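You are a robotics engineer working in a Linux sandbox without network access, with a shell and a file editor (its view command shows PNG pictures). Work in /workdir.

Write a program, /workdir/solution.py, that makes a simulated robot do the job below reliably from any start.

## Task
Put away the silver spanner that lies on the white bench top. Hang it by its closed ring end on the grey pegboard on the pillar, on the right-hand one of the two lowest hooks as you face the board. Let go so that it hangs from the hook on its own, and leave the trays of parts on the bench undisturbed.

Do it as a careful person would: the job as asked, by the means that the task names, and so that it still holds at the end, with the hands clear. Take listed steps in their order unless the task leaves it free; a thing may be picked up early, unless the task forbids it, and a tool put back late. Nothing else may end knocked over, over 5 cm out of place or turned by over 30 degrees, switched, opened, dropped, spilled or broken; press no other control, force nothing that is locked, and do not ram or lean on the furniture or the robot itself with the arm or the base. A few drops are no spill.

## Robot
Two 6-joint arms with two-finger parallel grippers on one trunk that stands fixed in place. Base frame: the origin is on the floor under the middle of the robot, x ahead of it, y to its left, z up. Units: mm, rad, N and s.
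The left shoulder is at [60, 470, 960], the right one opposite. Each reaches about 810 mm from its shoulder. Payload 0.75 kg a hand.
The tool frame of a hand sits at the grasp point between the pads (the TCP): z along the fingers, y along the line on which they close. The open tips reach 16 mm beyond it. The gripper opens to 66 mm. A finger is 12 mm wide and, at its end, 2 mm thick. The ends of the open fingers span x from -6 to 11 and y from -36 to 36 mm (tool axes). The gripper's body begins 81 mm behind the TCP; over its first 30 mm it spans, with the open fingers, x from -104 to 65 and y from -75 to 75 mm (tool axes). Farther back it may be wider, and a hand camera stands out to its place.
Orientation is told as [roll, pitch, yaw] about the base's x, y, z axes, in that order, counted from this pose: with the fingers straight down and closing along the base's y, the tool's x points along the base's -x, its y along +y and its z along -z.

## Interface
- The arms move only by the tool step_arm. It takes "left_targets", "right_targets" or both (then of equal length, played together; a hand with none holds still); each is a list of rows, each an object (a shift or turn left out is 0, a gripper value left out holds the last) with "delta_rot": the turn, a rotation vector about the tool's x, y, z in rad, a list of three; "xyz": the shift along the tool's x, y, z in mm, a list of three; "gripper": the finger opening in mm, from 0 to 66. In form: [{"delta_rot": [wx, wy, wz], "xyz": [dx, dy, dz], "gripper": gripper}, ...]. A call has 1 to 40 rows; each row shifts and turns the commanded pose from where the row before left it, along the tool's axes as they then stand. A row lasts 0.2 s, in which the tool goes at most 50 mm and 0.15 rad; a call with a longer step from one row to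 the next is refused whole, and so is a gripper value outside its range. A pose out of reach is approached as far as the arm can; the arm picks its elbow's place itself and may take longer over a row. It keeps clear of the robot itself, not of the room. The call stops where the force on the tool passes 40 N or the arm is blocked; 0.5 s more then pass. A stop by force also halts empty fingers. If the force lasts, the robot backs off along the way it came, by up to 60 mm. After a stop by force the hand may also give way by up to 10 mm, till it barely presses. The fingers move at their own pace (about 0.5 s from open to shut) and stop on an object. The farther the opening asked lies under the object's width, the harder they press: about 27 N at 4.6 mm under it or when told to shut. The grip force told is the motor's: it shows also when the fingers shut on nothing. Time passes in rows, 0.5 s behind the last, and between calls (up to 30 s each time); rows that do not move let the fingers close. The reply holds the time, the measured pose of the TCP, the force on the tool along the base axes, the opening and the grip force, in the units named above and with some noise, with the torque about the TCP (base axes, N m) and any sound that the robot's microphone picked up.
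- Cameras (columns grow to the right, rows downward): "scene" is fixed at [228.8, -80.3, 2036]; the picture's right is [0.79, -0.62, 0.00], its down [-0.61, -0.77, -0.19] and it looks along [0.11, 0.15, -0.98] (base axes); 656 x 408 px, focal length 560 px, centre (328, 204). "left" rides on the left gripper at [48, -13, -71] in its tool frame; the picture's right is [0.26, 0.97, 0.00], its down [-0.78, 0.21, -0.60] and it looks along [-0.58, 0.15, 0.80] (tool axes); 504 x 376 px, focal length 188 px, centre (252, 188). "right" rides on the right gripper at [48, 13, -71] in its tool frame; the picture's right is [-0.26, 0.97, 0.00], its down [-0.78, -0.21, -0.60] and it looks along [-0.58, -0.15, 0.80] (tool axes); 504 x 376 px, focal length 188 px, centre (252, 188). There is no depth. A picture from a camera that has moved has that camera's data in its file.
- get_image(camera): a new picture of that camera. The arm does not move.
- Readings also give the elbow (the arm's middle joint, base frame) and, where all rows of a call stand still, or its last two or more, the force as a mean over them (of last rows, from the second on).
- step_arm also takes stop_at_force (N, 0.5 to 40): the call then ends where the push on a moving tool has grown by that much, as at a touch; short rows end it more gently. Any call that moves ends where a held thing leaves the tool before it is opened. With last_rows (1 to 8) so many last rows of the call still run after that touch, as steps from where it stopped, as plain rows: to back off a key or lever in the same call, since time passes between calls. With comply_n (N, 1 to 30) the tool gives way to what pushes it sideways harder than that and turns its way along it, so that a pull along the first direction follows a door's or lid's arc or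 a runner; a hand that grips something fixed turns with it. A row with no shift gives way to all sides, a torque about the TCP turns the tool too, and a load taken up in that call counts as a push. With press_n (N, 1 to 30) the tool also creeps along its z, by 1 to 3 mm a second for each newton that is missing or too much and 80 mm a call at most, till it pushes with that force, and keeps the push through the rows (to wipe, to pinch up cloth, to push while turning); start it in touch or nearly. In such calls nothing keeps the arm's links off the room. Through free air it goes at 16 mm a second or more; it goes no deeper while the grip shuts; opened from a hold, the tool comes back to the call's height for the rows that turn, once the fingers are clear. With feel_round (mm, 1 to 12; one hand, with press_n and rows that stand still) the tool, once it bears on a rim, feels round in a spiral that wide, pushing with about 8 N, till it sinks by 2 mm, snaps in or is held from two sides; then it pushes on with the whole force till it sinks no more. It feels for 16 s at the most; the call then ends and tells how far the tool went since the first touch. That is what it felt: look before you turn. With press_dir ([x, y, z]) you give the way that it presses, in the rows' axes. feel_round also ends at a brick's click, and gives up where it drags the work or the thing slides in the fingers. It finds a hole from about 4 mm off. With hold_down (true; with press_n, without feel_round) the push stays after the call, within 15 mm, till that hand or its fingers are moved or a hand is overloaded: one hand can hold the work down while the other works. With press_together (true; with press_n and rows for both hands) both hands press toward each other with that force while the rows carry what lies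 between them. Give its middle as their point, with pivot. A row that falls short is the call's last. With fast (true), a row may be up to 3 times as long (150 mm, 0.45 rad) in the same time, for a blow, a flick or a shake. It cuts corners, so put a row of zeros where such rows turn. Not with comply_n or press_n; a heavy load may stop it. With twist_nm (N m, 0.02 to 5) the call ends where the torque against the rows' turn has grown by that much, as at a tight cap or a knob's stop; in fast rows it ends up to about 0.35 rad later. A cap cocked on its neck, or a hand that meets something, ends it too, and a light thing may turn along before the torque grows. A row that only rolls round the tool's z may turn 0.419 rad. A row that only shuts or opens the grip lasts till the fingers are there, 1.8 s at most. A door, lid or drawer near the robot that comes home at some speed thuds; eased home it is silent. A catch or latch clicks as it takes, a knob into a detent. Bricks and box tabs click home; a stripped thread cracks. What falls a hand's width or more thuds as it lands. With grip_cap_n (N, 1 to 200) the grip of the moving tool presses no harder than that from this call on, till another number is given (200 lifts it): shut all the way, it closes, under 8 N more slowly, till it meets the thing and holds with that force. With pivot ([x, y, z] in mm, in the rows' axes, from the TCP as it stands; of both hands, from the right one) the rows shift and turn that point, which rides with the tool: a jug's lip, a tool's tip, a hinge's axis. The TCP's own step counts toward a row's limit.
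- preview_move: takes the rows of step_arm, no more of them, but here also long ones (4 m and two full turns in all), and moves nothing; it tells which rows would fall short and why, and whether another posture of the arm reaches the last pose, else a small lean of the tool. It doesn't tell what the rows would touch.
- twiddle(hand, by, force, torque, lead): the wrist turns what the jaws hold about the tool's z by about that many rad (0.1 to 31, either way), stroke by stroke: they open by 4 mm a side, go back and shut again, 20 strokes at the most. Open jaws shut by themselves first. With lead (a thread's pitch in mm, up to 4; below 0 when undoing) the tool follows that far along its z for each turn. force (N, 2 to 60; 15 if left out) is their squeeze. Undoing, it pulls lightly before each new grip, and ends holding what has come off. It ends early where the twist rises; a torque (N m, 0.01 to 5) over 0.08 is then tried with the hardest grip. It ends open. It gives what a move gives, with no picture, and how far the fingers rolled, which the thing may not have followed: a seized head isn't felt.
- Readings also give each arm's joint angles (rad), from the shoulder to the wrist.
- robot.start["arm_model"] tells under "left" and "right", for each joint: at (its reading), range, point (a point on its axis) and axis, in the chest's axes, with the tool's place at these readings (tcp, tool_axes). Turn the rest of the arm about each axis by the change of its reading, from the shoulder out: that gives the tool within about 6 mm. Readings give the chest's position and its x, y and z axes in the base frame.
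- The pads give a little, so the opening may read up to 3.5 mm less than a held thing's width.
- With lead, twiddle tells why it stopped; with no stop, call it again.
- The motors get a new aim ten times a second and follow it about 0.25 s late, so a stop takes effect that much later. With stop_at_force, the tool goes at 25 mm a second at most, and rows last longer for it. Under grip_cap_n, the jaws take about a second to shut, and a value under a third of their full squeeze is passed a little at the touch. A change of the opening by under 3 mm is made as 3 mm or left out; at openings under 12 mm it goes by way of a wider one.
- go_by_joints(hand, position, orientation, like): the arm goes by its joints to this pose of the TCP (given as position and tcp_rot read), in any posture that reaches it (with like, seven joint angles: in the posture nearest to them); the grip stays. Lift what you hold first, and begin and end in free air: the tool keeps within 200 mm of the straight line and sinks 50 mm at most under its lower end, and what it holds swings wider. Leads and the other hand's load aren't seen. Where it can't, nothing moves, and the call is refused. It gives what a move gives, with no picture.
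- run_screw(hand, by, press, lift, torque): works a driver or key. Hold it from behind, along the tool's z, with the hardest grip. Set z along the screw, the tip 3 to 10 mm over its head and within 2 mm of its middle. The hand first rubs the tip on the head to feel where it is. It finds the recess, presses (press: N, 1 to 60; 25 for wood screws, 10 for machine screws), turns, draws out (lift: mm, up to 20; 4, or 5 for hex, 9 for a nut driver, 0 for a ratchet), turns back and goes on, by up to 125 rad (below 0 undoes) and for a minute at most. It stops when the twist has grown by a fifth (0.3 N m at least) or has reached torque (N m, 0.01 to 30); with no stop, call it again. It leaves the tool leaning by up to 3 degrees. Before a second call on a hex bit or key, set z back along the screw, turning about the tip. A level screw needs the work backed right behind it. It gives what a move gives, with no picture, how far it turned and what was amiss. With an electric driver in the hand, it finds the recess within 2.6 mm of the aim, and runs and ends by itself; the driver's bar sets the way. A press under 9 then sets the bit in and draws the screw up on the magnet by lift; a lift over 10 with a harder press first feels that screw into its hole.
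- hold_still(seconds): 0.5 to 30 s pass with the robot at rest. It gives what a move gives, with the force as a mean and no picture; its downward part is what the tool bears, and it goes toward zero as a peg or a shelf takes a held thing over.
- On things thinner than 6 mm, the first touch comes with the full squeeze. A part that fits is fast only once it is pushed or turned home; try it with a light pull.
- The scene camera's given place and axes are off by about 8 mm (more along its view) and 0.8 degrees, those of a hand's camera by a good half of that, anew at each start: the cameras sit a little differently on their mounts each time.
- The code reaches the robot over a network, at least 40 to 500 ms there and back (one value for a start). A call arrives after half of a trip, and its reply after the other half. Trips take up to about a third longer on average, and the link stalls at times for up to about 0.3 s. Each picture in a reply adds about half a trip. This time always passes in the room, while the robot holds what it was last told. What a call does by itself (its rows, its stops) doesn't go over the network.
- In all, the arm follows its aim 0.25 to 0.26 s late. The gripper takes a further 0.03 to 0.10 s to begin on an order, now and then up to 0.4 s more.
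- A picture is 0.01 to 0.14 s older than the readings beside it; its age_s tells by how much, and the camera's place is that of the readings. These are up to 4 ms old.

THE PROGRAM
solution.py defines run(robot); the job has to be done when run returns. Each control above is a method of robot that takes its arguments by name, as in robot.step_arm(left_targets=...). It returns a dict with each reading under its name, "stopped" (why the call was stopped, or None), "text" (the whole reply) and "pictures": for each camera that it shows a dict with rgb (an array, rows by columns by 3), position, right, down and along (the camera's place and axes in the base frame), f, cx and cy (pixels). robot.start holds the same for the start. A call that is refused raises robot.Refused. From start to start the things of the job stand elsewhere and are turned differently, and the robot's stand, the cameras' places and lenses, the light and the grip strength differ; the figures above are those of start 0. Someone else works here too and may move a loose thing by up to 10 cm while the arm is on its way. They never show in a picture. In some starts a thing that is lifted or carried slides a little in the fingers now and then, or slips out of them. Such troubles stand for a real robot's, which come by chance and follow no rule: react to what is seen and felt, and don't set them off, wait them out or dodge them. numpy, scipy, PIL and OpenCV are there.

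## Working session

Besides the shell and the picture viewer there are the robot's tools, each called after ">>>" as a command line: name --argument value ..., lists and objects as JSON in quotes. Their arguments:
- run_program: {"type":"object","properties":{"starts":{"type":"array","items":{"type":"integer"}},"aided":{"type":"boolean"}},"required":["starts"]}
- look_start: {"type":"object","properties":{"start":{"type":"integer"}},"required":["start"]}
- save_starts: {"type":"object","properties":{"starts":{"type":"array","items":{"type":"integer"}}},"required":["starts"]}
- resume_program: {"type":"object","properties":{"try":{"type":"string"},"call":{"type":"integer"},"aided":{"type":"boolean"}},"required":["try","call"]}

Start 0 reads:
t: 0.0
left_position: [300.2, 470.2, 1157.6]
left_tcp_rot: [-0.002, 0.009, -0.002]
left_ft_force: [0.6, 0.4, -0.1]
left_ft_torque: [0.05, 0.08, -0.01]
left_gripper_width: 66.1
left_grip_force: 0.1
left_joint angles: [-0.002, -0.337, 0.0, 1.587, 0.002, 1.901, -0.003]
left_elbow: [17.1, 470.0, 1262.9]
right_position: [300.3, -469.9, 1158.4]
right_tcp_rot: [0.002, 0.005, 0.003]
right_ft_force: [-0.3, 0.5, 0.5]
right_ft_torque: [0.02, 0.01, -0.03]
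right_gripper_width: 66.1
right_grip_force: 0.0
right_joint angles: [-0.002, -0.337, 0.0, 1.585, 0.003, 1.901, -0.003]
right_elbow: [16.9, -470.2, 1262.9]
chest position: [-0.0, -0.1, 960.1]
chest axes: [[1.0, 0.0, 0.0], [0.0, 1.0, 0.0], [0.0, 0.0, 1.0]]
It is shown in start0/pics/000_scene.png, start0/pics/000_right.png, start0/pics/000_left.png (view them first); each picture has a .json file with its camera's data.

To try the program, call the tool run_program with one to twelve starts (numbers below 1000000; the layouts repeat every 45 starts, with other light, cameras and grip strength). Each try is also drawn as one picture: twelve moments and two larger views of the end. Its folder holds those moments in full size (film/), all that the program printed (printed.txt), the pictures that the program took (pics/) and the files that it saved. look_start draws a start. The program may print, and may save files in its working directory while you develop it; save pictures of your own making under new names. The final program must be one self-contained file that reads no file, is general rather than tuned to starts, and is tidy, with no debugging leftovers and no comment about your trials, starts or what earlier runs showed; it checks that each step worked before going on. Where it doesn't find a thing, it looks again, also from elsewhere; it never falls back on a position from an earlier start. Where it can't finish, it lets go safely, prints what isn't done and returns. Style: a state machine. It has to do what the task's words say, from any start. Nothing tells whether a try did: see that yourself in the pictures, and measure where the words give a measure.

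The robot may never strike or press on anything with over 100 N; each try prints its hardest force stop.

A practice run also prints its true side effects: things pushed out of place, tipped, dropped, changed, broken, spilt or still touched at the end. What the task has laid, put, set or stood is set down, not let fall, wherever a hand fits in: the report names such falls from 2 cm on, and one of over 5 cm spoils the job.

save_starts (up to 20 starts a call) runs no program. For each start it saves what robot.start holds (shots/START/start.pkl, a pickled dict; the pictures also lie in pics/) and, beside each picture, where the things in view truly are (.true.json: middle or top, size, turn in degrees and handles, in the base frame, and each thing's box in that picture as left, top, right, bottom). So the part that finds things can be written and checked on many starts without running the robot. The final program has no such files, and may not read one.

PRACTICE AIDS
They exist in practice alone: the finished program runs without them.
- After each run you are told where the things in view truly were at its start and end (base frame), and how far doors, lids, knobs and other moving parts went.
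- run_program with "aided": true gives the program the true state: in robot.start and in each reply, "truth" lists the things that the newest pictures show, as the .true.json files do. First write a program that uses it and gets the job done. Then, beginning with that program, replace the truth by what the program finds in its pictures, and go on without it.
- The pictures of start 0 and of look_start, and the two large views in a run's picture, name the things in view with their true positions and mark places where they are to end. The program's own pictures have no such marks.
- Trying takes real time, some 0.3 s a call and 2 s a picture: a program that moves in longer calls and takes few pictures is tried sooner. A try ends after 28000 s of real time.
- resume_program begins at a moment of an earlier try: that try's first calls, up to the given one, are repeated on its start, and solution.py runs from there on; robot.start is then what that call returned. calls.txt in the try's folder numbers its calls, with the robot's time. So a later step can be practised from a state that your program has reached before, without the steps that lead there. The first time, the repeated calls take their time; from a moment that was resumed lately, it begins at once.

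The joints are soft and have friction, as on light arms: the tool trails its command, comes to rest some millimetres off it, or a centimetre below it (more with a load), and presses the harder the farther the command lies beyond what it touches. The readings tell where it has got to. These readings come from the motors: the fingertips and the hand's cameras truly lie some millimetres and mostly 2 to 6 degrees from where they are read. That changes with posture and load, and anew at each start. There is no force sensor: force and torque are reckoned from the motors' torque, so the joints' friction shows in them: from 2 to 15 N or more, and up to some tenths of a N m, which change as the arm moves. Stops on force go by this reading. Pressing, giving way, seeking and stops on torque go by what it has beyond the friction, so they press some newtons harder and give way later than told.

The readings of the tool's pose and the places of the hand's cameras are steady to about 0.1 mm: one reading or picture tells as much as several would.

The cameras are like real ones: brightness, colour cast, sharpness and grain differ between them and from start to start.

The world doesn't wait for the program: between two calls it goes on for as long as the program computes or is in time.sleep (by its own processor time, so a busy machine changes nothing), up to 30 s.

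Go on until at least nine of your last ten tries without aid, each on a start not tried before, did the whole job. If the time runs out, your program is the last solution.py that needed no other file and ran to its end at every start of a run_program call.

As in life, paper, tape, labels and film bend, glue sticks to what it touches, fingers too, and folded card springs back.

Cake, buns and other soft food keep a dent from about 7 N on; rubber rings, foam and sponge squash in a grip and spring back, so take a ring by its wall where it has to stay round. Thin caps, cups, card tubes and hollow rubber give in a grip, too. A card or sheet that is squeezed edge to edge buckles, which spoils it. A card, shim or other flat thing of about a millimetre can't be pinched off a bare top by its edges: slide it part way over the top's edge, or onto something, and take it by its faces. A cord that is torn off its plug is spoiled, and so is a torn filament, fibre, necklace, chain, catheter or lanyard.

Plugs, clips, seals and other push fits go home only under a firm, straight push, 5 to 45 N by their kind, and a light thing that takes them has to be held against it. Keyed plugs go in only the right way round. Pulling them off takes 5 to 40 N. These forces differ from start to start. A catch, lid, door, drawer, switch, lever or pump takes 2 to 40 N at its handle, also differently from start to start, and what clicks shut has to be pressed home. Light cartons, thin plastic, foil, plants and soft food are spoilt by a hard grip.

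```bash
cd /workdir; ls -laR . | head -50; cat start0/pics/*.json; nproc; python3 -c "import cv2, scipy, numpy; print(cv2.__version__, scipy.__version__, numpy.__version__)"
```

```text
.:
total 16
drwxr-xr-x  4 agent agent 4096 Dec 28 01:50 .
drwxr-xr-x 22 root  root  4096 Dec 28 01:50 ..
drwxr-xr-x  2 agent agent 4096 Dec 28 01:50 pics
drwxr-xr-x  3 agent agent 4096 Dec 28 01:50 start0

./pics:
total 8
drwxr-xr-x 2 agent agent 4096 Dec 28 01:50 .
drwxr-xr-x 4 agent agent 4096 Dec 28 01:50 ..

./start0:
total 12
drwxr-xr-x 3 agent agent 4096 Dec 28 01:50 .
drwxr-xr-x 4 agent agent 4096 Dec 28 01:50 ..
drwxr-xr-x 2 agent agent 4096 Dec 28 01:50 pics

./start0/pics:
total 800
drwxr-xr-x 2 agent agent   4096 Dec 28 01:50 .
drwxr-xr-x 3 agent agent   4096 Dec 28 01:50 ..
-rw-r--r-- 1 agent agent    194 Jan  1  1970 000_left.json
-rw-r--r-- 1 agent agent 223102 Jan  1  1970 000_left.png
-rw-r--r-- 1 agent agent    198 Jan  1  1970 000_right.json
-rw-r--r-- 1 agent agent 245164 Jan  1  1970 000_right.png
-rw-r--r-- 1 agent agent    195 Jan  1  1970 000_scene.json
-rw-r--r-- 1 agent agent 326886 Jan  1  1970 000_scene.png
{"position": [251.9, 457.6, 1228.4], "right": [-0.2559, 0.9667, 0.003], "down": [0.7817, 0.2051, 0.589], "along": [0.5687, 0.1531, -0.8082], "f": 188.1, "cx": 252.0, "cy": 188.0, "age_s": 0.045}{"position": [252.3, -456.6, 1229.5], "right": [0.2522, 0.9677, 0.0026], "down": [0.7806, -0.2051, 0.5903], "along": [0.5718, -0.1469, -0.8071], "f": 188.1, "cx": 252.0, "cy": 188.0, "age_s": 0.031}{"position": [228.8, -80.3, 2036.0], "right": [0.7867, -0.6173, 0.0], "down": [-0.6066, -0.7731, -0.1853], "along": [0.1144, 0.1458, -0.9827], "f": 560.5, "cx": 328.0, "cy": 204.0, "age_s": 0.07}2
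4.12.0 1.16.1 2.3.5
```

View /workdir/start0/pics/000_scene.png

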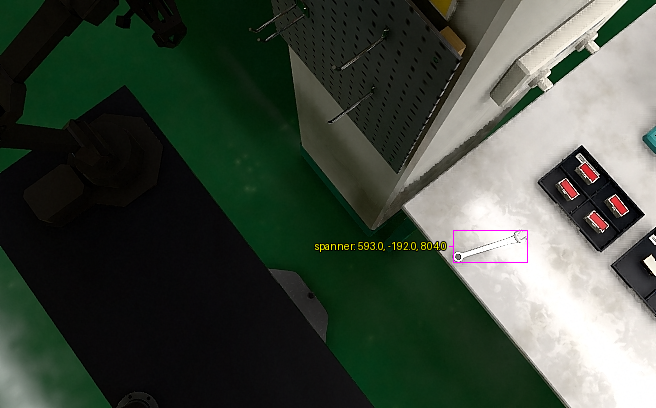

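View /workdir/start0/pics/000_right.png

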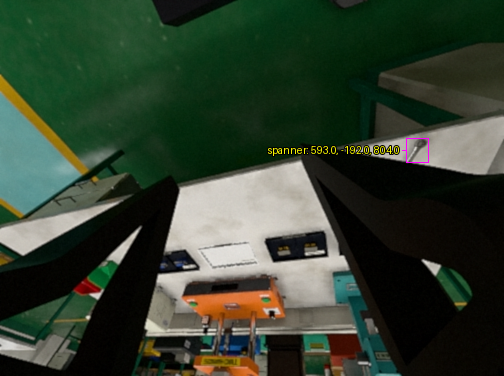

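View /workdir/start0/pics/000_left.png

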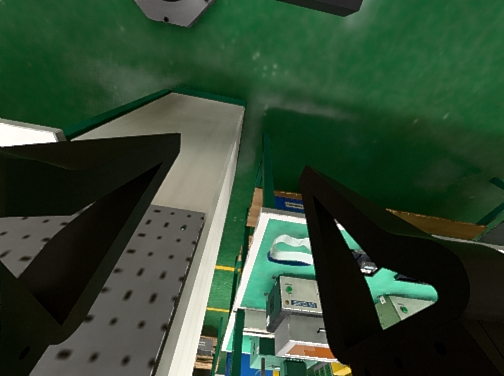

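>>> save_starts --starts '[0,1,2,3,4,5,6,7,8,9,10,11,12,13,14,15,16,17,18,19]'

```text
shots/0: start.pkl, pics/000_scene.true.json, pics/000_right.true.json, pics/000_left.true.json
shots/1: start.pkl, pics/000_scene.true.json, pics/000_right.true.json, pics/000_left.true.json
shots/2: start.pkl, pics/000_scene.true.json, pics/000_right.true.json, pics/000_left.true.json
shots/3: start.pkl, pics/000_scene.true.json, pics/000_right.true.json, pics/000_left.true.json
shots/4: start.pkl, pics/000_scene.true.json, pics/000_right.true.json, pics/000_left.true.json
shots/5: start.pkl, pics/000_scene.true.json, pics/000_right.true.json, pics/000_left.true.json
shots/6: start.pkl, pics/000_scene.true.json, pics/000_right.true.json, pics/000_left.true.json
shots/7: start.pkl, pics/000_scene.true.json, pics/000_right.true.json, pics/000_left.true.json
shots/8: start.pkl, pics/000_scene.true.json, pics/000_right.true.json, pics/000_left.true.json
shots/9: start.pkl, pics/000_scene.true.json, pics/000_right.true.json, pics/000_left.true.json
shots/10: start.pkl, pics/000_scene.true.json, pics/000_right.true.json, pics/000_left.true.json
shots/11: start.pkl, pics/000_scene.true.json, pics/000_right.true.json, pics/000_left.true.json
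shots/12: start.pkl, pics/000_scene.true.json, pics/000_right.true.json, pics/000_left.true.json
shots/13: start.pkl, pics/000_scene.true.json, pics/000_right.true.json, pics/000_left.true.json
shots/14: start.pkl, pics/000_scene.true.json, pics/000_right.true.json, pics/000_left.true.json
shots/15: start.pkl, pics/000_scene.true.json, pics/000_right.true.json, pics/000_left.true.json
shots/16: start.pkl, pics/000_scene.true.json, pics/000_right.true.json, pics/000_left.true.json
shots/17: start.pkl, pics/000_scene.true.json, pics/000_right.true.json, pics/000_left.true.json
shots/18: start.pkl, pics/000_scene.true.json, pics/000_right.true.json, pics/000_left.true.json
shots/19: start.pkl, pics/000_scene.true.json, pics/000_right.true.json, pics/000_left.true.json
```

>>> look_start --start 1

```text
t: 0.0
left_position: [300.3, 469.7, 1158.1]
left_tcp_rot: [0.0, 0.007, 0.001]
left_ft_force: [0.0, -0.4, -0.2]
left_ft_torque: [0.02, -0.06, -0.02]
left_gripper_width: 66.0
left_grip_force: 0.1
left_joint angles: [0.002, -0.337, 0.0, 1.585, 0.0, 1.901, 0.002]
left_elbow: [16.9, 470.0, 1262.8]
right_position: [300.5, -470.4, 1158.5]
right_tcp_rot: [0.0, 0.005, 0.002]
right_ft_force: [-0.3, 0.5, -0.2]
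right_ft_torque: [-0.05, -0.02, -0.01]
right_gripper_width: 66.0
right_grip_force: 0.2
right_joint angles: [0.0, -0.335, 0.0, 1.583, 0.0, 1.901, -0.003]
right_elbow: [17.1, -469.9, 1263.1]
chest position: [0.0, -0.1, 959.8]
chest axes: [[1.0, 0.0, 0.0], [0.0, 1.0, 0.0], [0.0, 0.0, 1.0]]
pictures: runs/002_start1/pics/000_scene.png, runs/002_start1/pics/000_right.png, runs/002_start1/pics/000_left.png
```

>>> save_starts --starts '[20,21,22,23,24,25,26,27,28,29]'

```text
shots/20: start.pkl, pics/000_scene.true.json, pics/000_right.true.json, pics/000_left.true.json
shots/21: start.pkl, pics/000_scene.true.json, pics/000_right.true.json, pics/000_left.true.json
shots/22: start.pkl, pics/000_scene.true.json, pics/000_right.true.json, pics/000_left.true.json
shots/23: start.pkl, pics/000_scene.true.json, pics/000_right.true.json, pics/000_left.true.json
shots/24: start.pkl, pics/000_scene.true.json, pics/000_right.true.json, pics/000_left.true.json
shots/25: start.pkl, pics/000_scene.true.json, pics/000_right.true.json, pics/000_left.true.json
shots/26: start.pkl, pics/000_scene.true.json, pics/000_right.true.json, pics/000_left.true.json
shots/27: start.pkl, pics/000_scene.true.json, pics/000_right.true.json, pics/000_left.true.json
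shots/28: start.pkl, pics/000_scene.true.json, pics/000_right.true.json, pics/000_left.true.json
shots/29: start.pkl, pics/000_scene.true.json, pics/000_right.true.json, pics/000_left.true.json
```

```bash
cd /workdir; ls -R shots/0 runs; cat shots/0/pics/*.true.json; echo; python3 -c "
import pickle,pprint
d=pickle.load(open('shots/0/start.pkl','rb'))
for k,v in d.items():
    if k!='pictures': print(k); pprint.pprint(v,width=200)
for k,v in d['pictures'].items(): print(k,{a:(b if a!='rgb' else b.shape) for a,b in v.items()})
"
```

```text
runs:
002_start1

runs/002_start1:
pics

runs/002_start1/pics:
000_left.json
000_left.png
000_right.json
000_right.png
000_scene.json
000_scene.png

shots/0:
pics
start.pkl

shots/0/pics:
000_left.json
000_left.png
000_left.true.json
000_right.json
000_right.png
000_right.true.json
000_scene.json
000_scene.png
000_scene.true.json
{"time_s": 0.0, "things": [{"name": "spanner", "centre": [593.0, -192.0, 804.0], "size": [174.0, 30.0, 9.0], "yaw": -20.0, "tilt": 1, "foot_top_z": [798.0, 809.0], "handles": [[593.0, -193.0, 804.0]]}, {"name": "bottom right pegboard hook", "top": [429.0, 141.0, 1227.0], "size": [6.0, 42.0], "yaw": -90.0}]}{"time_s": 0.0, "things": [{"name": "spanner", "centre": [593.0, -192.0, 804.0], "size": [174.0, 30.0, 9.0], "yaw": -20.0, "tilt": 1, "foot_top_z": [798.0, 809.0], "handles": [[593.0, -193.0, 804.0]], "box": [406, 138, 428, 162]}, {"name": "bottom right pegboard hook", "top": [429.0, 141.0, 1227.0], "size": [6.0, 42.0], "yaw": -90.0}]}{"time_s": 0.0, "things": [{"name": "spanner", "centre": [593.0, -192.0, 804.0], "size": [174.0, 30.0, 9.0], "yaw": -20.0, "tilt": 1, "foot_top_z": [798.0, 809.0], "handles": [[593.0, -193.0, 804.0]], "box": [453, 230, 527, 262]}, {"name": "bottom right pegboard hook", "top":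 [429.0, 141.0, 1227.0], "size": [6.0, 42.0], "yaw": -90.0}]}
stopped
None
text
('t: 0.0\n'
 'left_position: [300.2, 470.2, 1157.6]\n'
 'left_tcp_rot: [-0.002, 0.009, -0.002]\n'
 'left_ft_force: [0.6, 0.4, -0.1]\n'
 'left_ft_torque: [0.05, 0.08, -0.01]\n'
 'left_gripper_width: 66.1\n'
 'left_grip_force: 0.1\n'
 'left_joint angles: [-0.002, -0.337, 0.0, 1.587, 0.002, 1.901, -0.003]\n'
 'left_elbow: [17.1, 470.0, 1262.9]\n'
 'right_position: [300.3, -469.9, 1158.4]\n'
 'right_tcp_rot: [0.002, 0.005, 0.003]\n'
 'right_ft_force: [-0.3, 0.5, 0.5]\n'
 'right_ft_torque: [0.02, 0.01, -0.03]\n'
 'right_gripper_width: 66.1\n'
 'right_grip_force: 0.0\n'
 'right_joint angles: [-0.002, -0.337, 0.0, 1.585, 0.003, 1.901, -0.003]\n'
 'right_elbow: [16.9, -470.2, 1262.9]\n'
 'chest position: [-0.0, -0.1, 960.1]\n'
 'chest axes: [[1.0, 0.0, 0.0], [0.0, 1.0, 0.0], [0.0, 0.0, 1.0]]')
t
0.0
left_position
[300.2, 470.2, 1157.6]
left_tcp_rot
[-0.002, 0.009, -0.002]
left_ft_force
[0.6, 0.4, -0.1]
left_ft_torque
[0.05, 0.08, -0.01]
left_gripper_width
66.1
left_grip_force
0.1
left_joint angles
[-0.002, -0.337, 0.0, 1.587, 0.002, 1.901, -0.003]
left_elbow
[17.1, 470.0, 1262.9]
right_position
[300.3, -469.9, 1158.4]
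right_tcp_rot
[0.002, 0.005, 0.003]
right_ft_force
[-0.3, 0.5, 0.5]
right_ft_torque
[0.02, 0.01, -0.03]
right_gripper_width
66.1
right_grip_force
0.0
right_joint angles
[-0.002, -0.337, 0.0, 1.585, 0.003, 1.901, -0.003]
right_elbow
[16.9, -470.2, 1262.9]
chest position
[-0.0, -0.1, 960.1]
chest axes
[[1.0, 0.0, 0.0], [0.0, 1.0, 0.0], [0.0, 0.0, 1.0]]
arm_model
{'left': {'at': [-0.00244, -0.33632, 0.0, 1.58633, 0.00175, 1.90084, -0.00367],
          'axis': [[0.0, 0.0, -1.0], [-0.0024, 1.0, 0.0], [0.0, 0.0, 0.0], [-0.0024, 1.0, 0.0], [-0.949, -0.0023, -0.3154], [-0.0018, 1.0, -0.0017], [0.0092, 0.0017, 1.0]],
          'point': [[60.0, 470.0, -48.0], [60.0, 470.0, 0.0], [60.0, 470.0, 0.0], [17.2, 469.9, 302.8], [207.0, 470.4, 365.9], [301.9, 470.6, 397.5], [300.9, 470.4, 292.7]],
          'range': [[-3.05433, 3.05433], [-1.81514, 1.22173], [0.0, 0.0], [0.03491, 3.10669], [-3.05433, 3.05433], [-1.8326, 2.19911], [-3.05433, 3.05433]],
          'slides': [False, False, False, False, False, False, False],
          'tcp': [300.1, 470.2, 197.7],
          'tool_axes': [[-1.0, 0.0011, 0.0084], [0.0011, 1.0, -0.0017], [-0.0084, -0.0017, -1.0]]},
 'right': {'at': [-0.0014, -0.3365, 0.0, 1.58406, 0.00262, 1.89997, -0.00419],
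           'axis': [[0.0, 0.0, 1.0], [0.0014, 1.0, 0.0], [0.0, 0.0, 0.0], [0.0014, 1.0, 0.0], [0.9482, -0.0013, 0.3176], [0.0005, 1.0, 0.0025], [-0.006, 0.0025, -1.0]],
           'point': [[60.0, -470.0, -48.1], [60.0, -470.0, 0.0], [60.0, -470.0, 0.0], [17.1, -469.9, 302.8], [206.8, -470.2, 366.4], [301.6, -470.3, 398.1], [301.0, -470.1, 293.4]],
           'range': [[-3.05433, 3.05433], [-1.81514, 1.22173], [0.0, 0.0], [0.03491, 3.10669], [-3.05433, 3.05433], [-1.8326, 2.19911], [-3.05433, 3.05433]],
           'slides': [False, False, False, False, False, False, False],
           'tcp': [300.5, -469.8, 198.4],
           'tool_axes': [[-1.0, -0.0029, 0.0052], [-0.0028, 1.0, 0.0025], [-0.0052, 0.0025, -1.0]]}}
scene {'position': array([ 228.8,  -80.3, 2036. ]), 'right': array([ 0.7867, -0.6173,  0.    ]), 'down': array([-0.6066, -0.7731, -0.1853]), 'along': array([ 0.1144,  0.1458, -0.9827]), 'f': 560.5, 'cx': 328.0, 'cy': 204.0, 'age_s': 0.07, 'rgb': (408, 656, 3)}
right {'position': array([ 252.3, -456.6, 1229.5]), 'right': array([0.2522, 0.9677, 0.0026]), 'down': array([ 0.7806, -0.2051,  0.5903]), 'along': array([ 0.5718, -0.1469, -0.8071]), 'f': 188.1, 'cx': 252.0, 'cy': 188.0, 'age_s': 0.031, 'rgb': (376, 504, 3)}
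left {'position': array([ 251.9,  457.6, 1228.4]), 'right': array([-0.2559,  0.9667,  0.003 ]), 'down': array([0.7817, 0.2051, 0.589 ]), 'along': array([ 0.5687,  0.1531, -0.8082]), 'f': 188.1, 'cx': 252.0, 'cy': 188.0, 'age_s': 0.045, 'rgb': (376, 504, 3)}
```

```bash
cd /workdir; cat > tools_a.py <<'E'
import pickle,json,numpy as np,cv2
ims=[]
for s in range(30):
    d=pickle.load(open(f'shots/{s}/start.pkl','rb'))
    t=json.load(open(f'shots/{s}/pics/000_scene.true.json'))
    p=d['pictures']['scene']
    print(s,[(x.get('centre') or x.get('top'),x['size'],x['yaw'],x.get('foot_top_z')) for x in t['things']],p['position'],p['along'],p['right'],p['f'],p['rgb'].shape,d['pictures']['right']['f'],d['right_position'],d['chest position'])
    im=p['rgb'][:,:,::-1].copy()
    cv2.putText(im,str(s),(5,25),0,1,(0,255,255),2)
    ims.append(im)
import os
os.makedirs('v',exist_ok=True)
for k in range(0,30,6):
    cv2.imwrite(f'v/m{k}.png',np.vstack([np.hstack(ims[k+i*2:k+i*2+2]) for i in range(3)]))
E
python3 tools_a.py
```

```text
0 [([593.0, -192.0, 804.0], [174.0, 30.0, 9.0], -20.0, [798.0, 809.0]), ([429.0, 141.0, 1227.0], [6.0, 42.0], -90.0, None)] [ 228.8  -80.3 2036. ] [ 0.1144  0.1458 -0.9827] [ 0.7867 -0.6173  0.    ] 560.5 (408, 656, 3) 188.1 [300.3, -469.9, 1158.4] [-0.0, -0.1, 960.1]
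1 [([579.0, -403.0, 804.0], [174.0, 30.0, 9.0], -152.0, [798.0, 809.0]), ([429.0, 91.0, 1227.0], [6.0, 42.0], -90.0, None)] [  30.  -108.7 2120.9] [ 0.3021  0.098  -0.9482] [ 0.3085 -0.9512  0.    ] 560.5 (408, 656, 3) 188.1 [300.5, -470.4, 1158.5] [0.0, -0.1, 959.8]
2 [([535.0, -173.0, 804.0], [174.0, 30.0, 9.0], 85.0, [798.0, 809.0]), ([379.0, 191.0, 1227.0], [6.0, 42.0], -90.0, None)] [  55.9   27.4 2012.7] [ 0.218  -0.0184 -0.9758] [-0.0841 -0.9965  0.    ] 502.1 (408, 656, 3) 188.1 [300.4, -470.4, 1157.8] [-0.1, -0.2, 960.0]
3 [([651.0, -341.0, 804.0], [174.0, 30.0, 9.0], 57.0, [798.0, 809.0]), ([429.0, 141.0, 1227.0], [6.0, 42.0], -90.0, None)] [   3.8 -163.4 2083.2] [ 0.3353  0.1481 -0.9304] [ 0.4041 -0.9147  0.    ] 560.5 (408, 656, 3) 188.1 [300.8, -470.3, 1158.5] [0.0, -0.0, 960.0]
4 [([586.0, -263.0, 804.0], [174.0, 30.0, 9.0], 151.0, [798.0, 809.0]), ([429.0, 141.0, 1227.0], [6.0, 42.0], -90.0, None)] [  22.2 -129.7 2019.7] [ 0.3508  0.128  -0.9277] [ 0.3427 -0.9395  0.    ] 549.7 (408, 656, 3) 188.1 [300.4, -470.2, 1158.3] [0.1, 0.0, 960.0]
5 [([655.0, -222.0, 804.0], [174.0, 30.0, 9.0], 85.0, [798.0, 809.0]), ([379.0, 141.0, 1227.0], [6.0, 42.0], -90.0, None)] [ 116.7  -41.1 2075.2] [ 0.1941  0.0488 -0.9798] [ 0.2439 -0.9698  0.    ] 560.5 (408, 656, 3) 188.1 [300.9, -470.0, 1158.4] [0.1, -0.1, 960.1]
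6 [([627.0, -312.0, 804.0], [174.0, 30.0, 9.0], 152.0, [798.0, 809.0]), ([429.0, 41.0, 1227.0], [6.0, 42.0], -90.0, None)] [ 192.6 -190.6 2093.7] [ 0.1666  0.1683 -0.9715] [ 0.7107 -0.7035  0.    ] 560.5 (408, 656, 3) 188.1 [300.6, -470.3, 1157.9] [0.0, 0.0, 960.0]
7 [([612.0, -288.0, 804.0], [174.0, 30.0, 9.0], 152.0, [798.0, 809.0]), ([429.0, 91.0, 1227.0], [6.0, 42.0], -90.0, None)] [ 333.2 -227.5 2086. ] [-0.0188  0.1845 -0.9827] [0.9949 0.1012 0.    ] 524.7 (408, 656, 3) 188.1 [300.3, -469.9, 1158.7] [0.0, -0.0, 959.9]
8 [([614.0, -308.0, 804.0], [174.0, 30.0, 9.0], 116.0, [798.0, 809.0]), ([429.0, 41.0, 1227.0], [6.0, 42.0], -90.0, None)] [ 423.8 -224.2 2113.6] [-0.1084  0.1336 -0.9851] [0.7763 0.6303 0.    ] 401.5 (408, 656, 3) 188.1 [300.9, -469.6, 1158.6] [0.0, -0.0, 959.9]
9 [([602.0, -368.0, 804.0], [174.0, 30.0, 9.0], -113.0, [798.0, 809.0]), ([429.0, 141.0, 1227.0], [6.0, 42.0], -90.0, None)] [ 517.4 -119.3 2161.3] [-0.1874  0.0726 -0.9796] [0.3614 0.9324 0.    ] 410.2 (408, 656, 3) 188.1 [300.2, -470.1, 1158.3] [0.0, 0.0, 960.0]
10 [([624.0, -246.0, 804.0], [174.0, 30.0, 9.0], -73.0, [798.0, 809.0]), ([379.0, 91.0, 1227.0], [6.0, 42.0], -90.0, None)] [ 223.6  -25.3 2107.6] [ 0.0592 -0.0122 -0.9982] [-0.2014 -0.9795  0.    ] 447.9 (408, 656, 3) 188.1 [300.5, -470.1, 1158.2] [-0.1, -0.1, 960.1]
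11 [([517.0, -197.0, 804.0], [174.0, 30.0, 9.0], 1.0, [798.0, 809.0]), ([379.0, 141.0, 1227.0], [6.0, 42.0], -90.0, None)] [ -45.7  -80.3 1955.8] [ 0.3935  0.071  -0.9166] [ 0.1774 -0.9841  0.    ] 501.0 (408, 656, 3) 188.1 [300.6, -470.3, 1158.7] [-0.0, 0.1, 960.0]
12 [([671.0, -333.0, 804.0], [174.0, 30.0, 9.0], 155.0, [798.0, 809.0]), ([429.0, 141.0, 1227.0], [6.0, 42.0], -90.0, None)] [ 538.5 -104.2 2146.8] [-0.1749  0.0701 -0.9821] [0.3718 0.9283 0.    ] 374.3 (408, 656, 3) 188.1 [300.4, -470.3, 1158.7] [0.0, 0.0, 959.8]
13 [([689.0, -262.0, 804.0], [174.0, 30.0, 9.0], 89.0, [798.0, 809.0]), ([479.0, 91.0, 1227.0], [6.0, 42.0], -90.0, None)] [ 421.8 -104.7 2103.7] [-0.0551  0.054  -0.997 ] [0.7003 0.7139 0.    ] 402.8 (408, 656, 3) 188.1 [300.6, -469.9, 1158.0] [0.1, 0.1, 960.0]
14 [([645.0, -151.0, 804.0], [174.0, 30.0, 9.0], -48.0, [798.0, 809.0]), ([429.0, 91.0, 1227.0], [6.0, 42.0], -90.0, None)] [ 500.8 -269.2 2013.3] [-0.1681  0.2658 -0.9492] [0.8452 0.5345 0.    ] 407.6 (408, 656, 3) 188.1 [300.3, -470.2, 1158.4] [-0.1, 0.1, 960.0]
15 [([597.0, -174.0, 804.0], [174.0, 30.0, 9.0], 74.0, [798.0, 809.0]), ([379.0, 141.0, 1227.0], [6.0, 42.0], -90.0, None)] [  48.  -101.7 2018.5] [ 0.2772  0.0898 -0.9566] [ 0.3081 -0.9514  0.    ] 535.7 (408, 656, 3) 188.1 [300.3, -470.8, 1158.3] [0.1, 0.0, 960.0]
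16 [([431.0, -112.0, 804.0], [174.0, 30.0, 9.0], 79.0, [798.0, 809.0]), ([229.0, 141.0, 1227.0], [6.0, 42.0], -90.0, None)] [ -28.6 -120.1 2053.8] [ 0.1691  0.0079 -0.9856] [ 0.0466 -0.9989  0.    ] 559.5 (408, 656, 3) 188.1 [300.6, -470.2, 1158.2] [-0.1, -0.1, 959.9]
17 [([605.0, -365.0, 804.0], [174.0, 30.0, 9.0], 148.0, [798.0, 809.0]), ([379.0, 91.0, 1227.0], [6.0, 42.0], -90.0, None)] [ 238.5 -105.5 2166.1] [ 0.0744  0.0724 -0.9946] [ 0.6973 -0.7168  0.    ] 560.5 (408, 656, 3) 188.1 [300.5, -470.1, 1158.1] [-0.1, -0.1, 960.2]
18 [([584.0, -78.0, 804.0], [174.0, 30.0, 9.0], 142.0, [798.0, 809.0]), ([379.0, 191.0, 1227.0], [6.0, 42.0], -90.0, None)] [ 282.9   32.  2028.4] [-0.0288  0.0539 -0.9981] [0.8818 0.4716 0.    ] 484.1 (408, 656, 3) 188.1 [300.2, -470.1, 1158.0] [0.0, 0.1, 959.9]
19 [([575.0, -91.0, 804.0], [174.0, 30.0, 9.0], 78.0, [798.0, 809.0]), ([379.0, 141.0, 1227.0], [6.0, 42.0], -90.0, None)] [-173.6  -20.5 2283.8] [ 0.3869  0.0164 -0.922 ] [ 0.0424 -0.9991  0.    ] 560.5 (408, 656, 3) 188.1 [300.6, -470.5, 1157.7] [-0.0, -0.1, 959.9]
20 [([640.0, -242.0, 804.0], [174.0, 30.0, 9.0], 134.0, [798.0, 809.0]), ([429.0, 141.0, 1227.0], [6.0, 42.0], -90.0, None)] [ 232.5  113.8 2082.7] [ 0.1177 -0.0898 -0.989 ] [-0.6064 -0.7951  0.    ] 449.8 (408, 656, 3) 188.1 [300.4, -469.5, 1158.4] [-0.0, 0.0, 960.0]
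21 [([533.0, -288.0, 804.0], [174.0, 30.0, 9.0], 99.0, [798.0, 809.0]), ([429.0, 141.0, 1227.0], [6.0, 42.0], -90.0, None)] [ 4.4010e+02 -1.9000e+00  2.0963e+03] [-0.1781 -0.041  -0.9832] [-0.2245  0.9745  0.    ] 560.5 (408, 656, 3) 188.1 [300.5, -469.7, 1158.3] [0.1, 0.1, 959.9]
22 [([626.0, -337.0, 804.0], [174.0, 30.0, 9.0], 133.0, [798.0, 809.0]), ([379.0, 91.0, 1227.0], [6.0, 42.0], -90.0, None)] [  69.2  -72.5 2128.7] [ 0.2176  0.0574 -0.9744] [ 0.255  -0.9669  0.    ] 560.5 (408, 656, 3) 188.1 [300.6, -470.2, 1158.5] [-0.0, 0.1, 960.0]
23 [([597.0, -410.0, 804.0], [174.0, 30.0, 9.0], 138.0, [798.0, 809.0]), ([429.0, 91.0, 1227.0], [6.0, 42.0], -90.0, None)] [ -38.1 -120.1 2108. ] [ 0.3772  0.109  -0.9197] [ 0.2776 -0.9607  0.    ] 560.5 (408, 656, 3) 188.1 [300.4, -470.1, 1158.6] [-0.2, 0.1, 960.1]
24 [([656.0, -267.0, 804.0], [174.0, 30.0, 9.0], -22.0, [798.0, 809.0]), ([429.0, 141.0, 1227.0], [6.0, 42.0], -90.0, None)] [ 179.9  204.6 2062.9] [ 0.1969 -0.1974 -0.9604] [-0.708  -0.7062  0.    ] 477.9 (408, 656, 3) 188.1 [300.9, -469.9, 1158.0] [0.0, -0.1, 960.0]
25 [([545.0, -363.0, 804.0], [174.0, 30.0, 9.0], -45.0, [798.0, 809.0]), ([379.0, 91.0, 1227.0], [6.0, 42.0], -90.0, None)] [  65.2   27.5 2135.2] [ 0.2052  0.0495 -0.9775] [ 0.2343 -0.9722  0.    ] 560.5 (408, 656, 3) 188.1 [300.3, -469.8, 1158.5] [0.1, -0.1, 960.0]
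26 [([658.0, -257.0, 804.0], [174.0, 30.0, 9.0], 96.0, [798.0, 809.0]), ([429.0, 91.0, 1227.0], [6.0, 42.0], -90.0, None)] [  82.   -27.8 2067.6] [ 0.2183 -0.0965 -0.9711] [-0.4043 -0.9146  0.    ] 482.8 (408, 656, 3) 188.1 [300.9, -470.0, 1158.7] [0.1, 0.0, 959.9]
27 [([661.0, -307.0, 804.0], [174.0, 30.0, 9.0], 67.0, [798.0, 809.0]), ([429.0, 141.0, 1227.0], [6.0, 42.0], -90.0, None)] [ 281.2 -351.1 2083.2] [ 0.0715  0.3305 -0.9411] [ 0.9774 -0.2114  0.    ] 520.7 (408, 656, 3) 188.1 [300.2, -470.4, 1158.3] [-0.2, -0.1, 960.0]
28 [([706.0, -290.0, 804.0], [174.0, 30.0, 9.0], 91.0, [798.0, 809.0]), ([429.0, 141.0, 1227.0], [6.0, 42.0], -90.0, None)] [ 257.3  214.2 2113.6] [ 0.0724 -0.2619 -0.9624] [-0.9638 -0.2666  0.    ] 560.5 (408, 656, 3) 188.1 [300.0, -469.9, 1158.3] [-0.1, -0.2, 959.9]
29 [([691.0, -314.0, 804.0], [174.0, 30.0, 9.0], 68.0, [798.0, 809.0]), ([429.0, 141.0, 1227.0], [6.0, 42.0], -90.0, None)] [-1.6000e+00 -5.2000e+01  2.0783e+03] [ 0.3631  0.0485 -0.9305] [ 0.1324 -0.9912  0.    ] 552.2 (408, 656, 3) 188.1 [300.8, -470.1, 1157.9] [0.2, -0.2, 960.0]
```

View /workdir/v/m0.png

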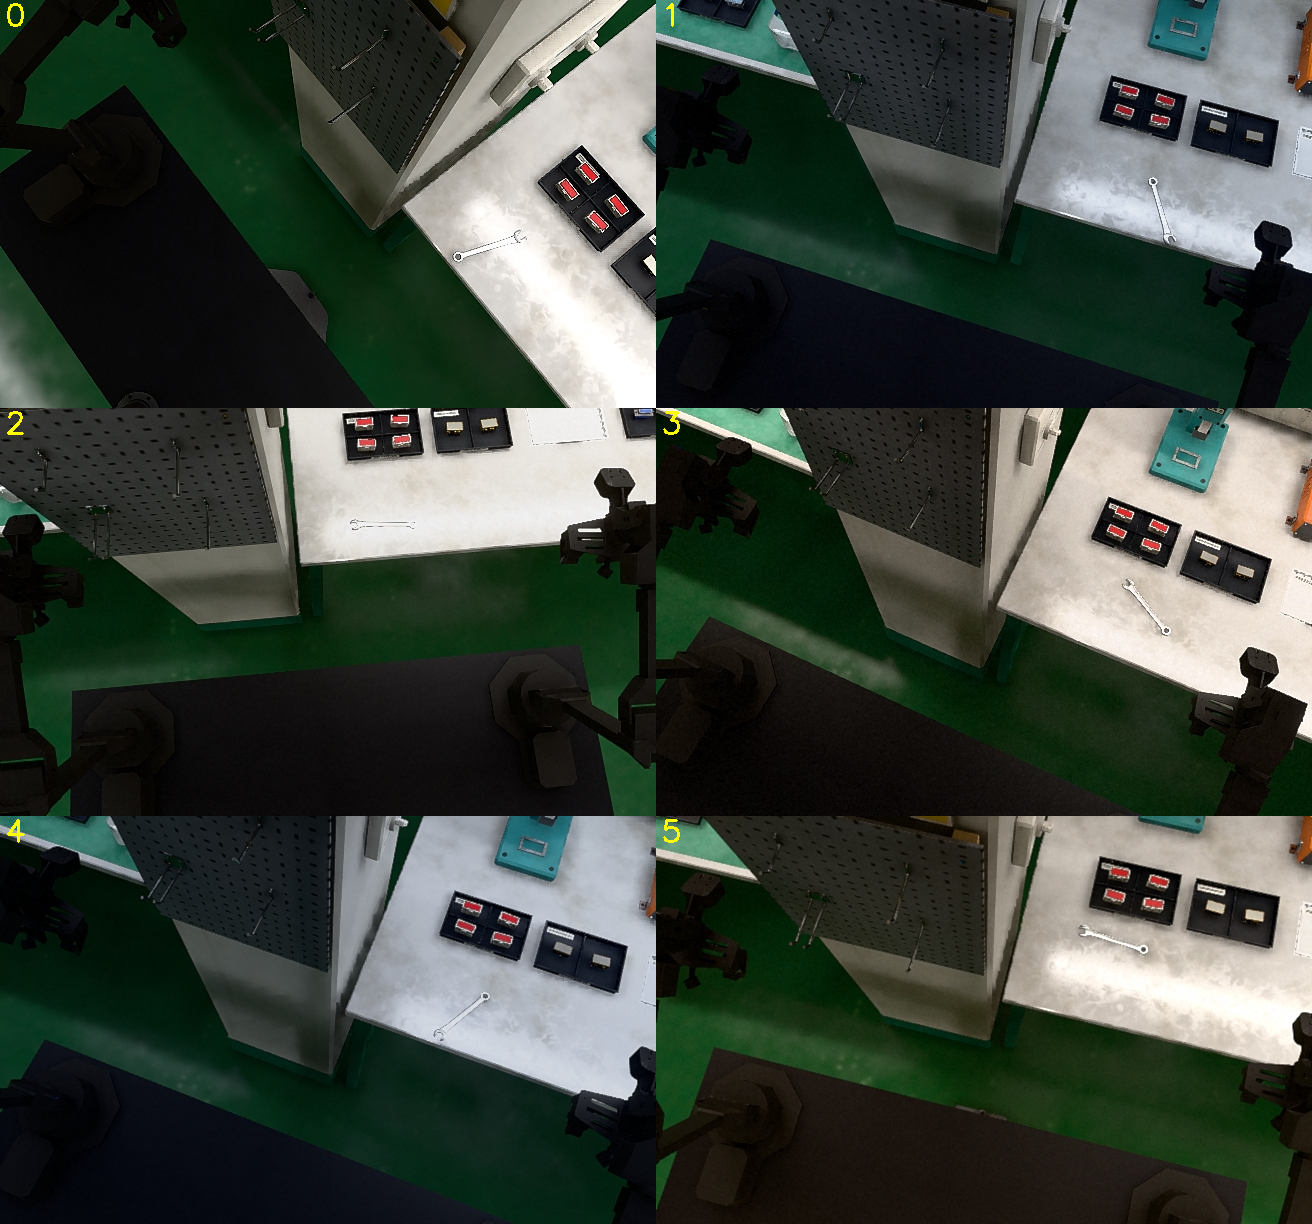

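View /workdir/v/m6.png

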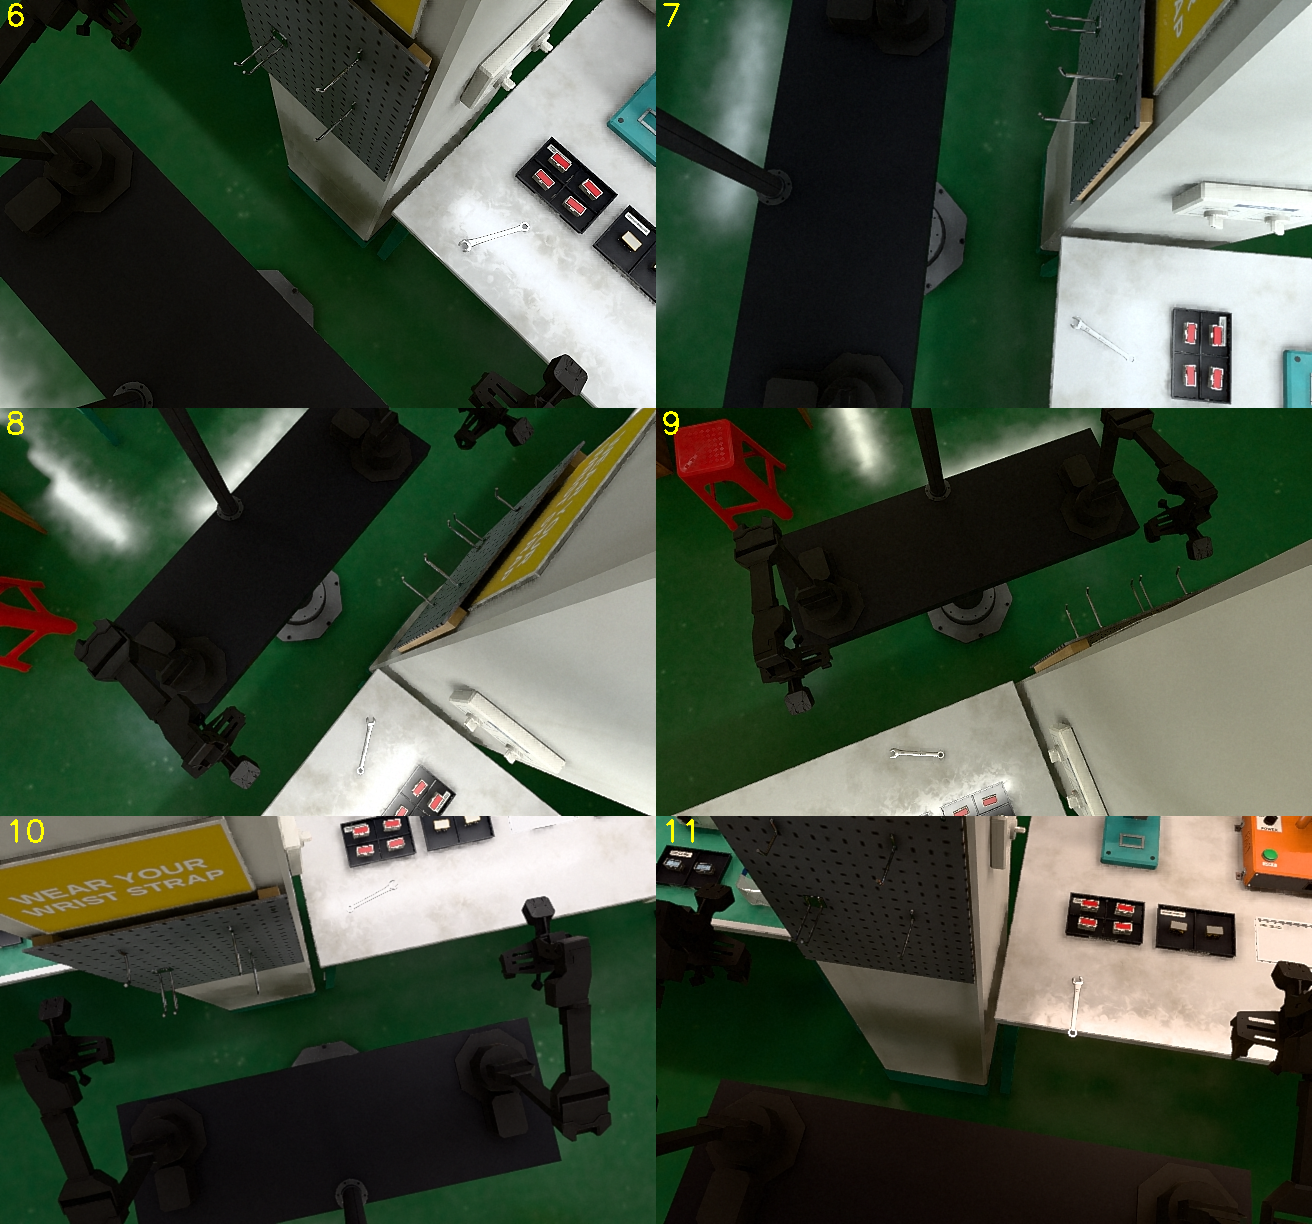

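View /workdir/v/m12.png

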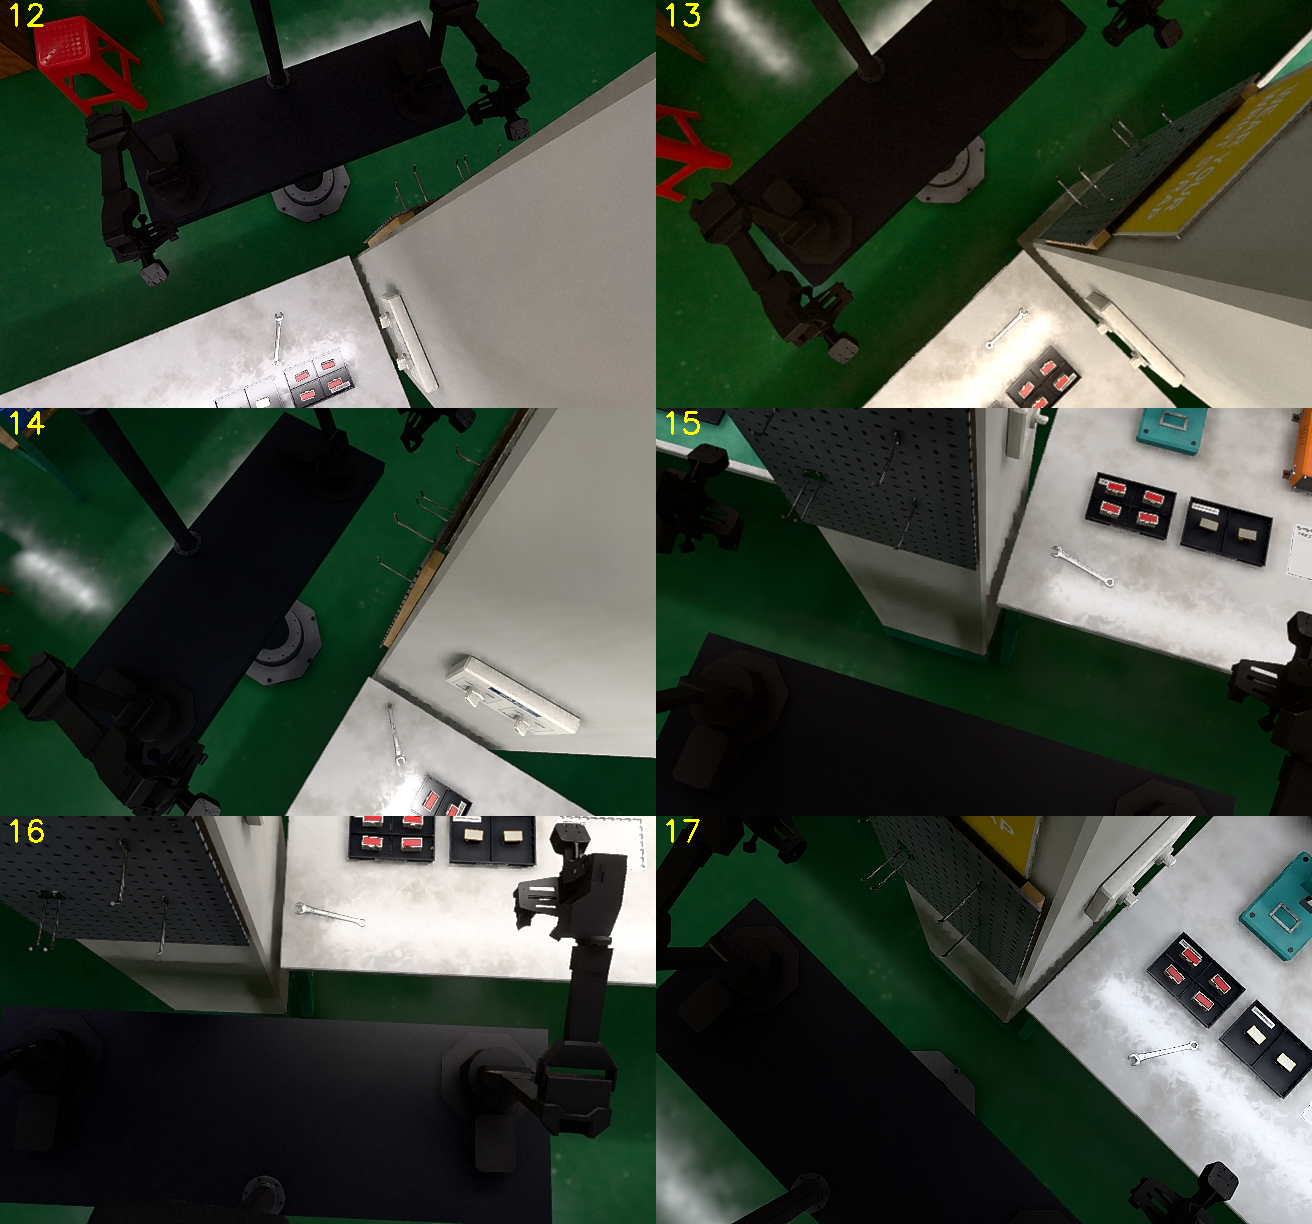

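View /workdir/v/m18.png

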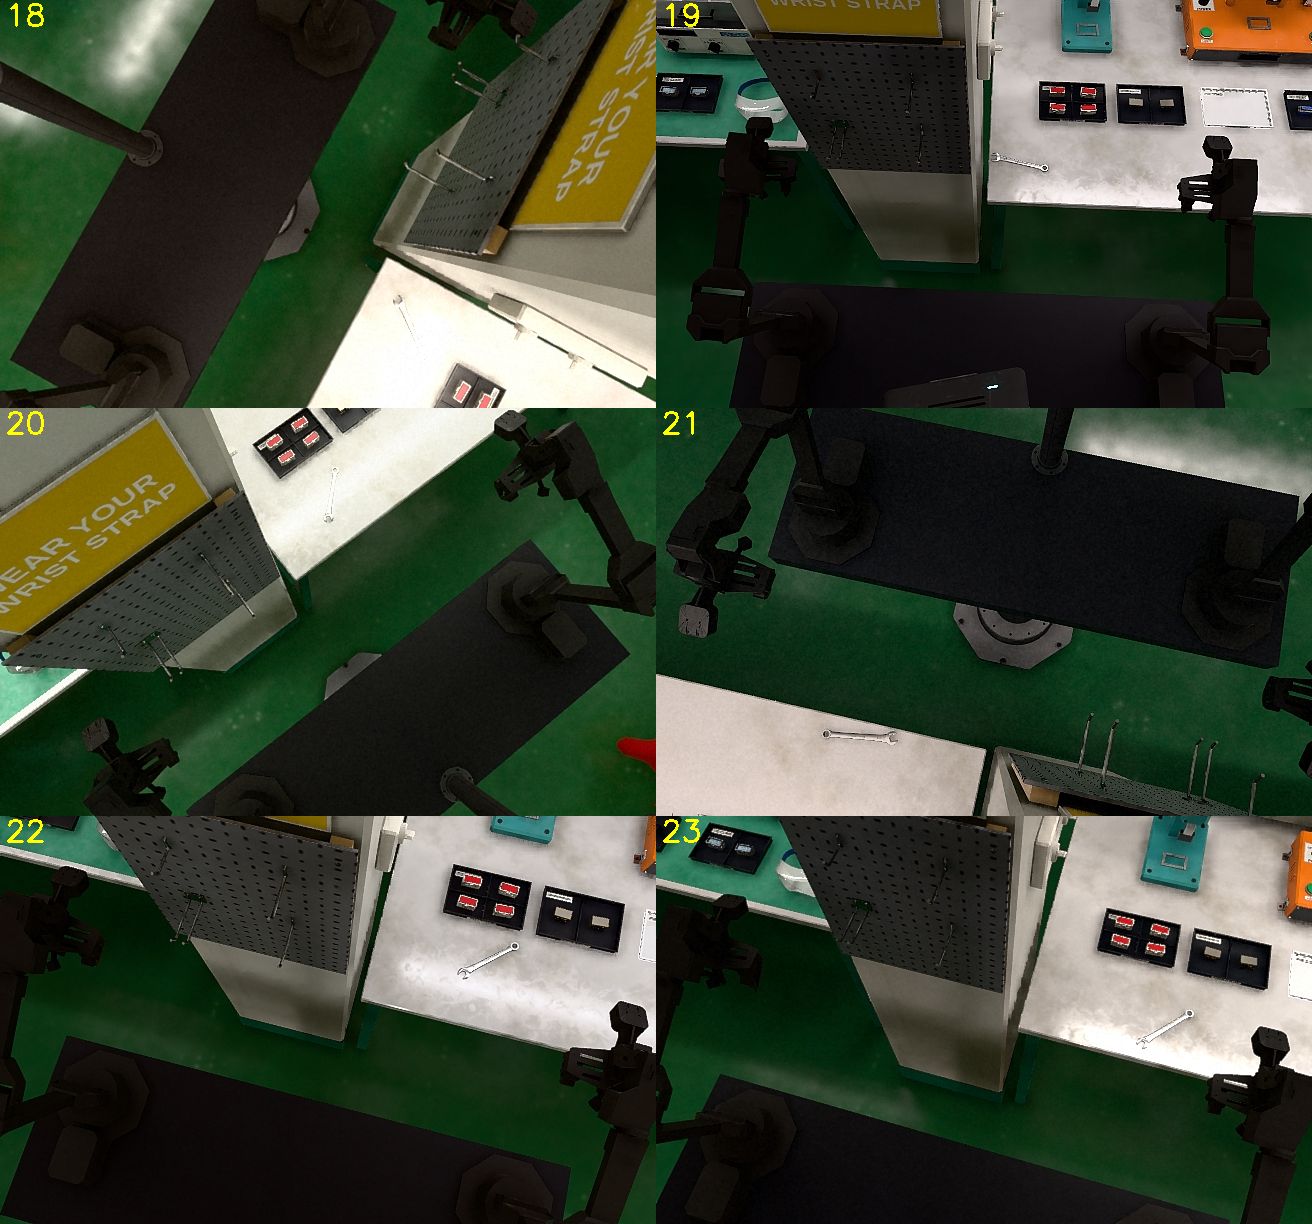

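```bash
cd /workdir; cat > tools_b.py <<'E'
import pickle,json,numpy as np,cv2
def proj(p,X):
    d=np.array(X,float)-p['position']; z=d@p['along']
    return np.array([p['cx']+p['f']*(d@p['right'])/z,p['cy']+p['f']*(d@p['down'])/z])
ims=[]
for s in [0,2,5,7,8,11,14,16,17]:
    d=pickle.load(open(f'shots/{s}/start.pkl','rb'))
    t=json.load(open(f'shots/{s}/pics/000_scene.true.json'))
    p=d['pictures']['scene']
    u=proj(p,t['things'][1]['top'])
    im=(255*(p['rgb'][:,:,::-1]/255.)**0.6).astype(np.uint8)
    M=np.array([[4,0,200-4*u[0]],[0,4,200-4*u[1]]])
    c=cv2.warpAffine(im,M,(400,400),flags=cv2.INTER_CUBIC)
    cv2.circle(c,(200,200),3,(0,0,255),-1)
    cv2.putText(c,str(s),(5,25),0,1,(0,255,255),2)
    ims.append(c)
cv2.imwrite('v/h.png',np.vstack([np.hstack(ims[i*3:i*3+3]) for i in range(3)]))
E
python3 tools_b.py
```

```text
(no output)
```

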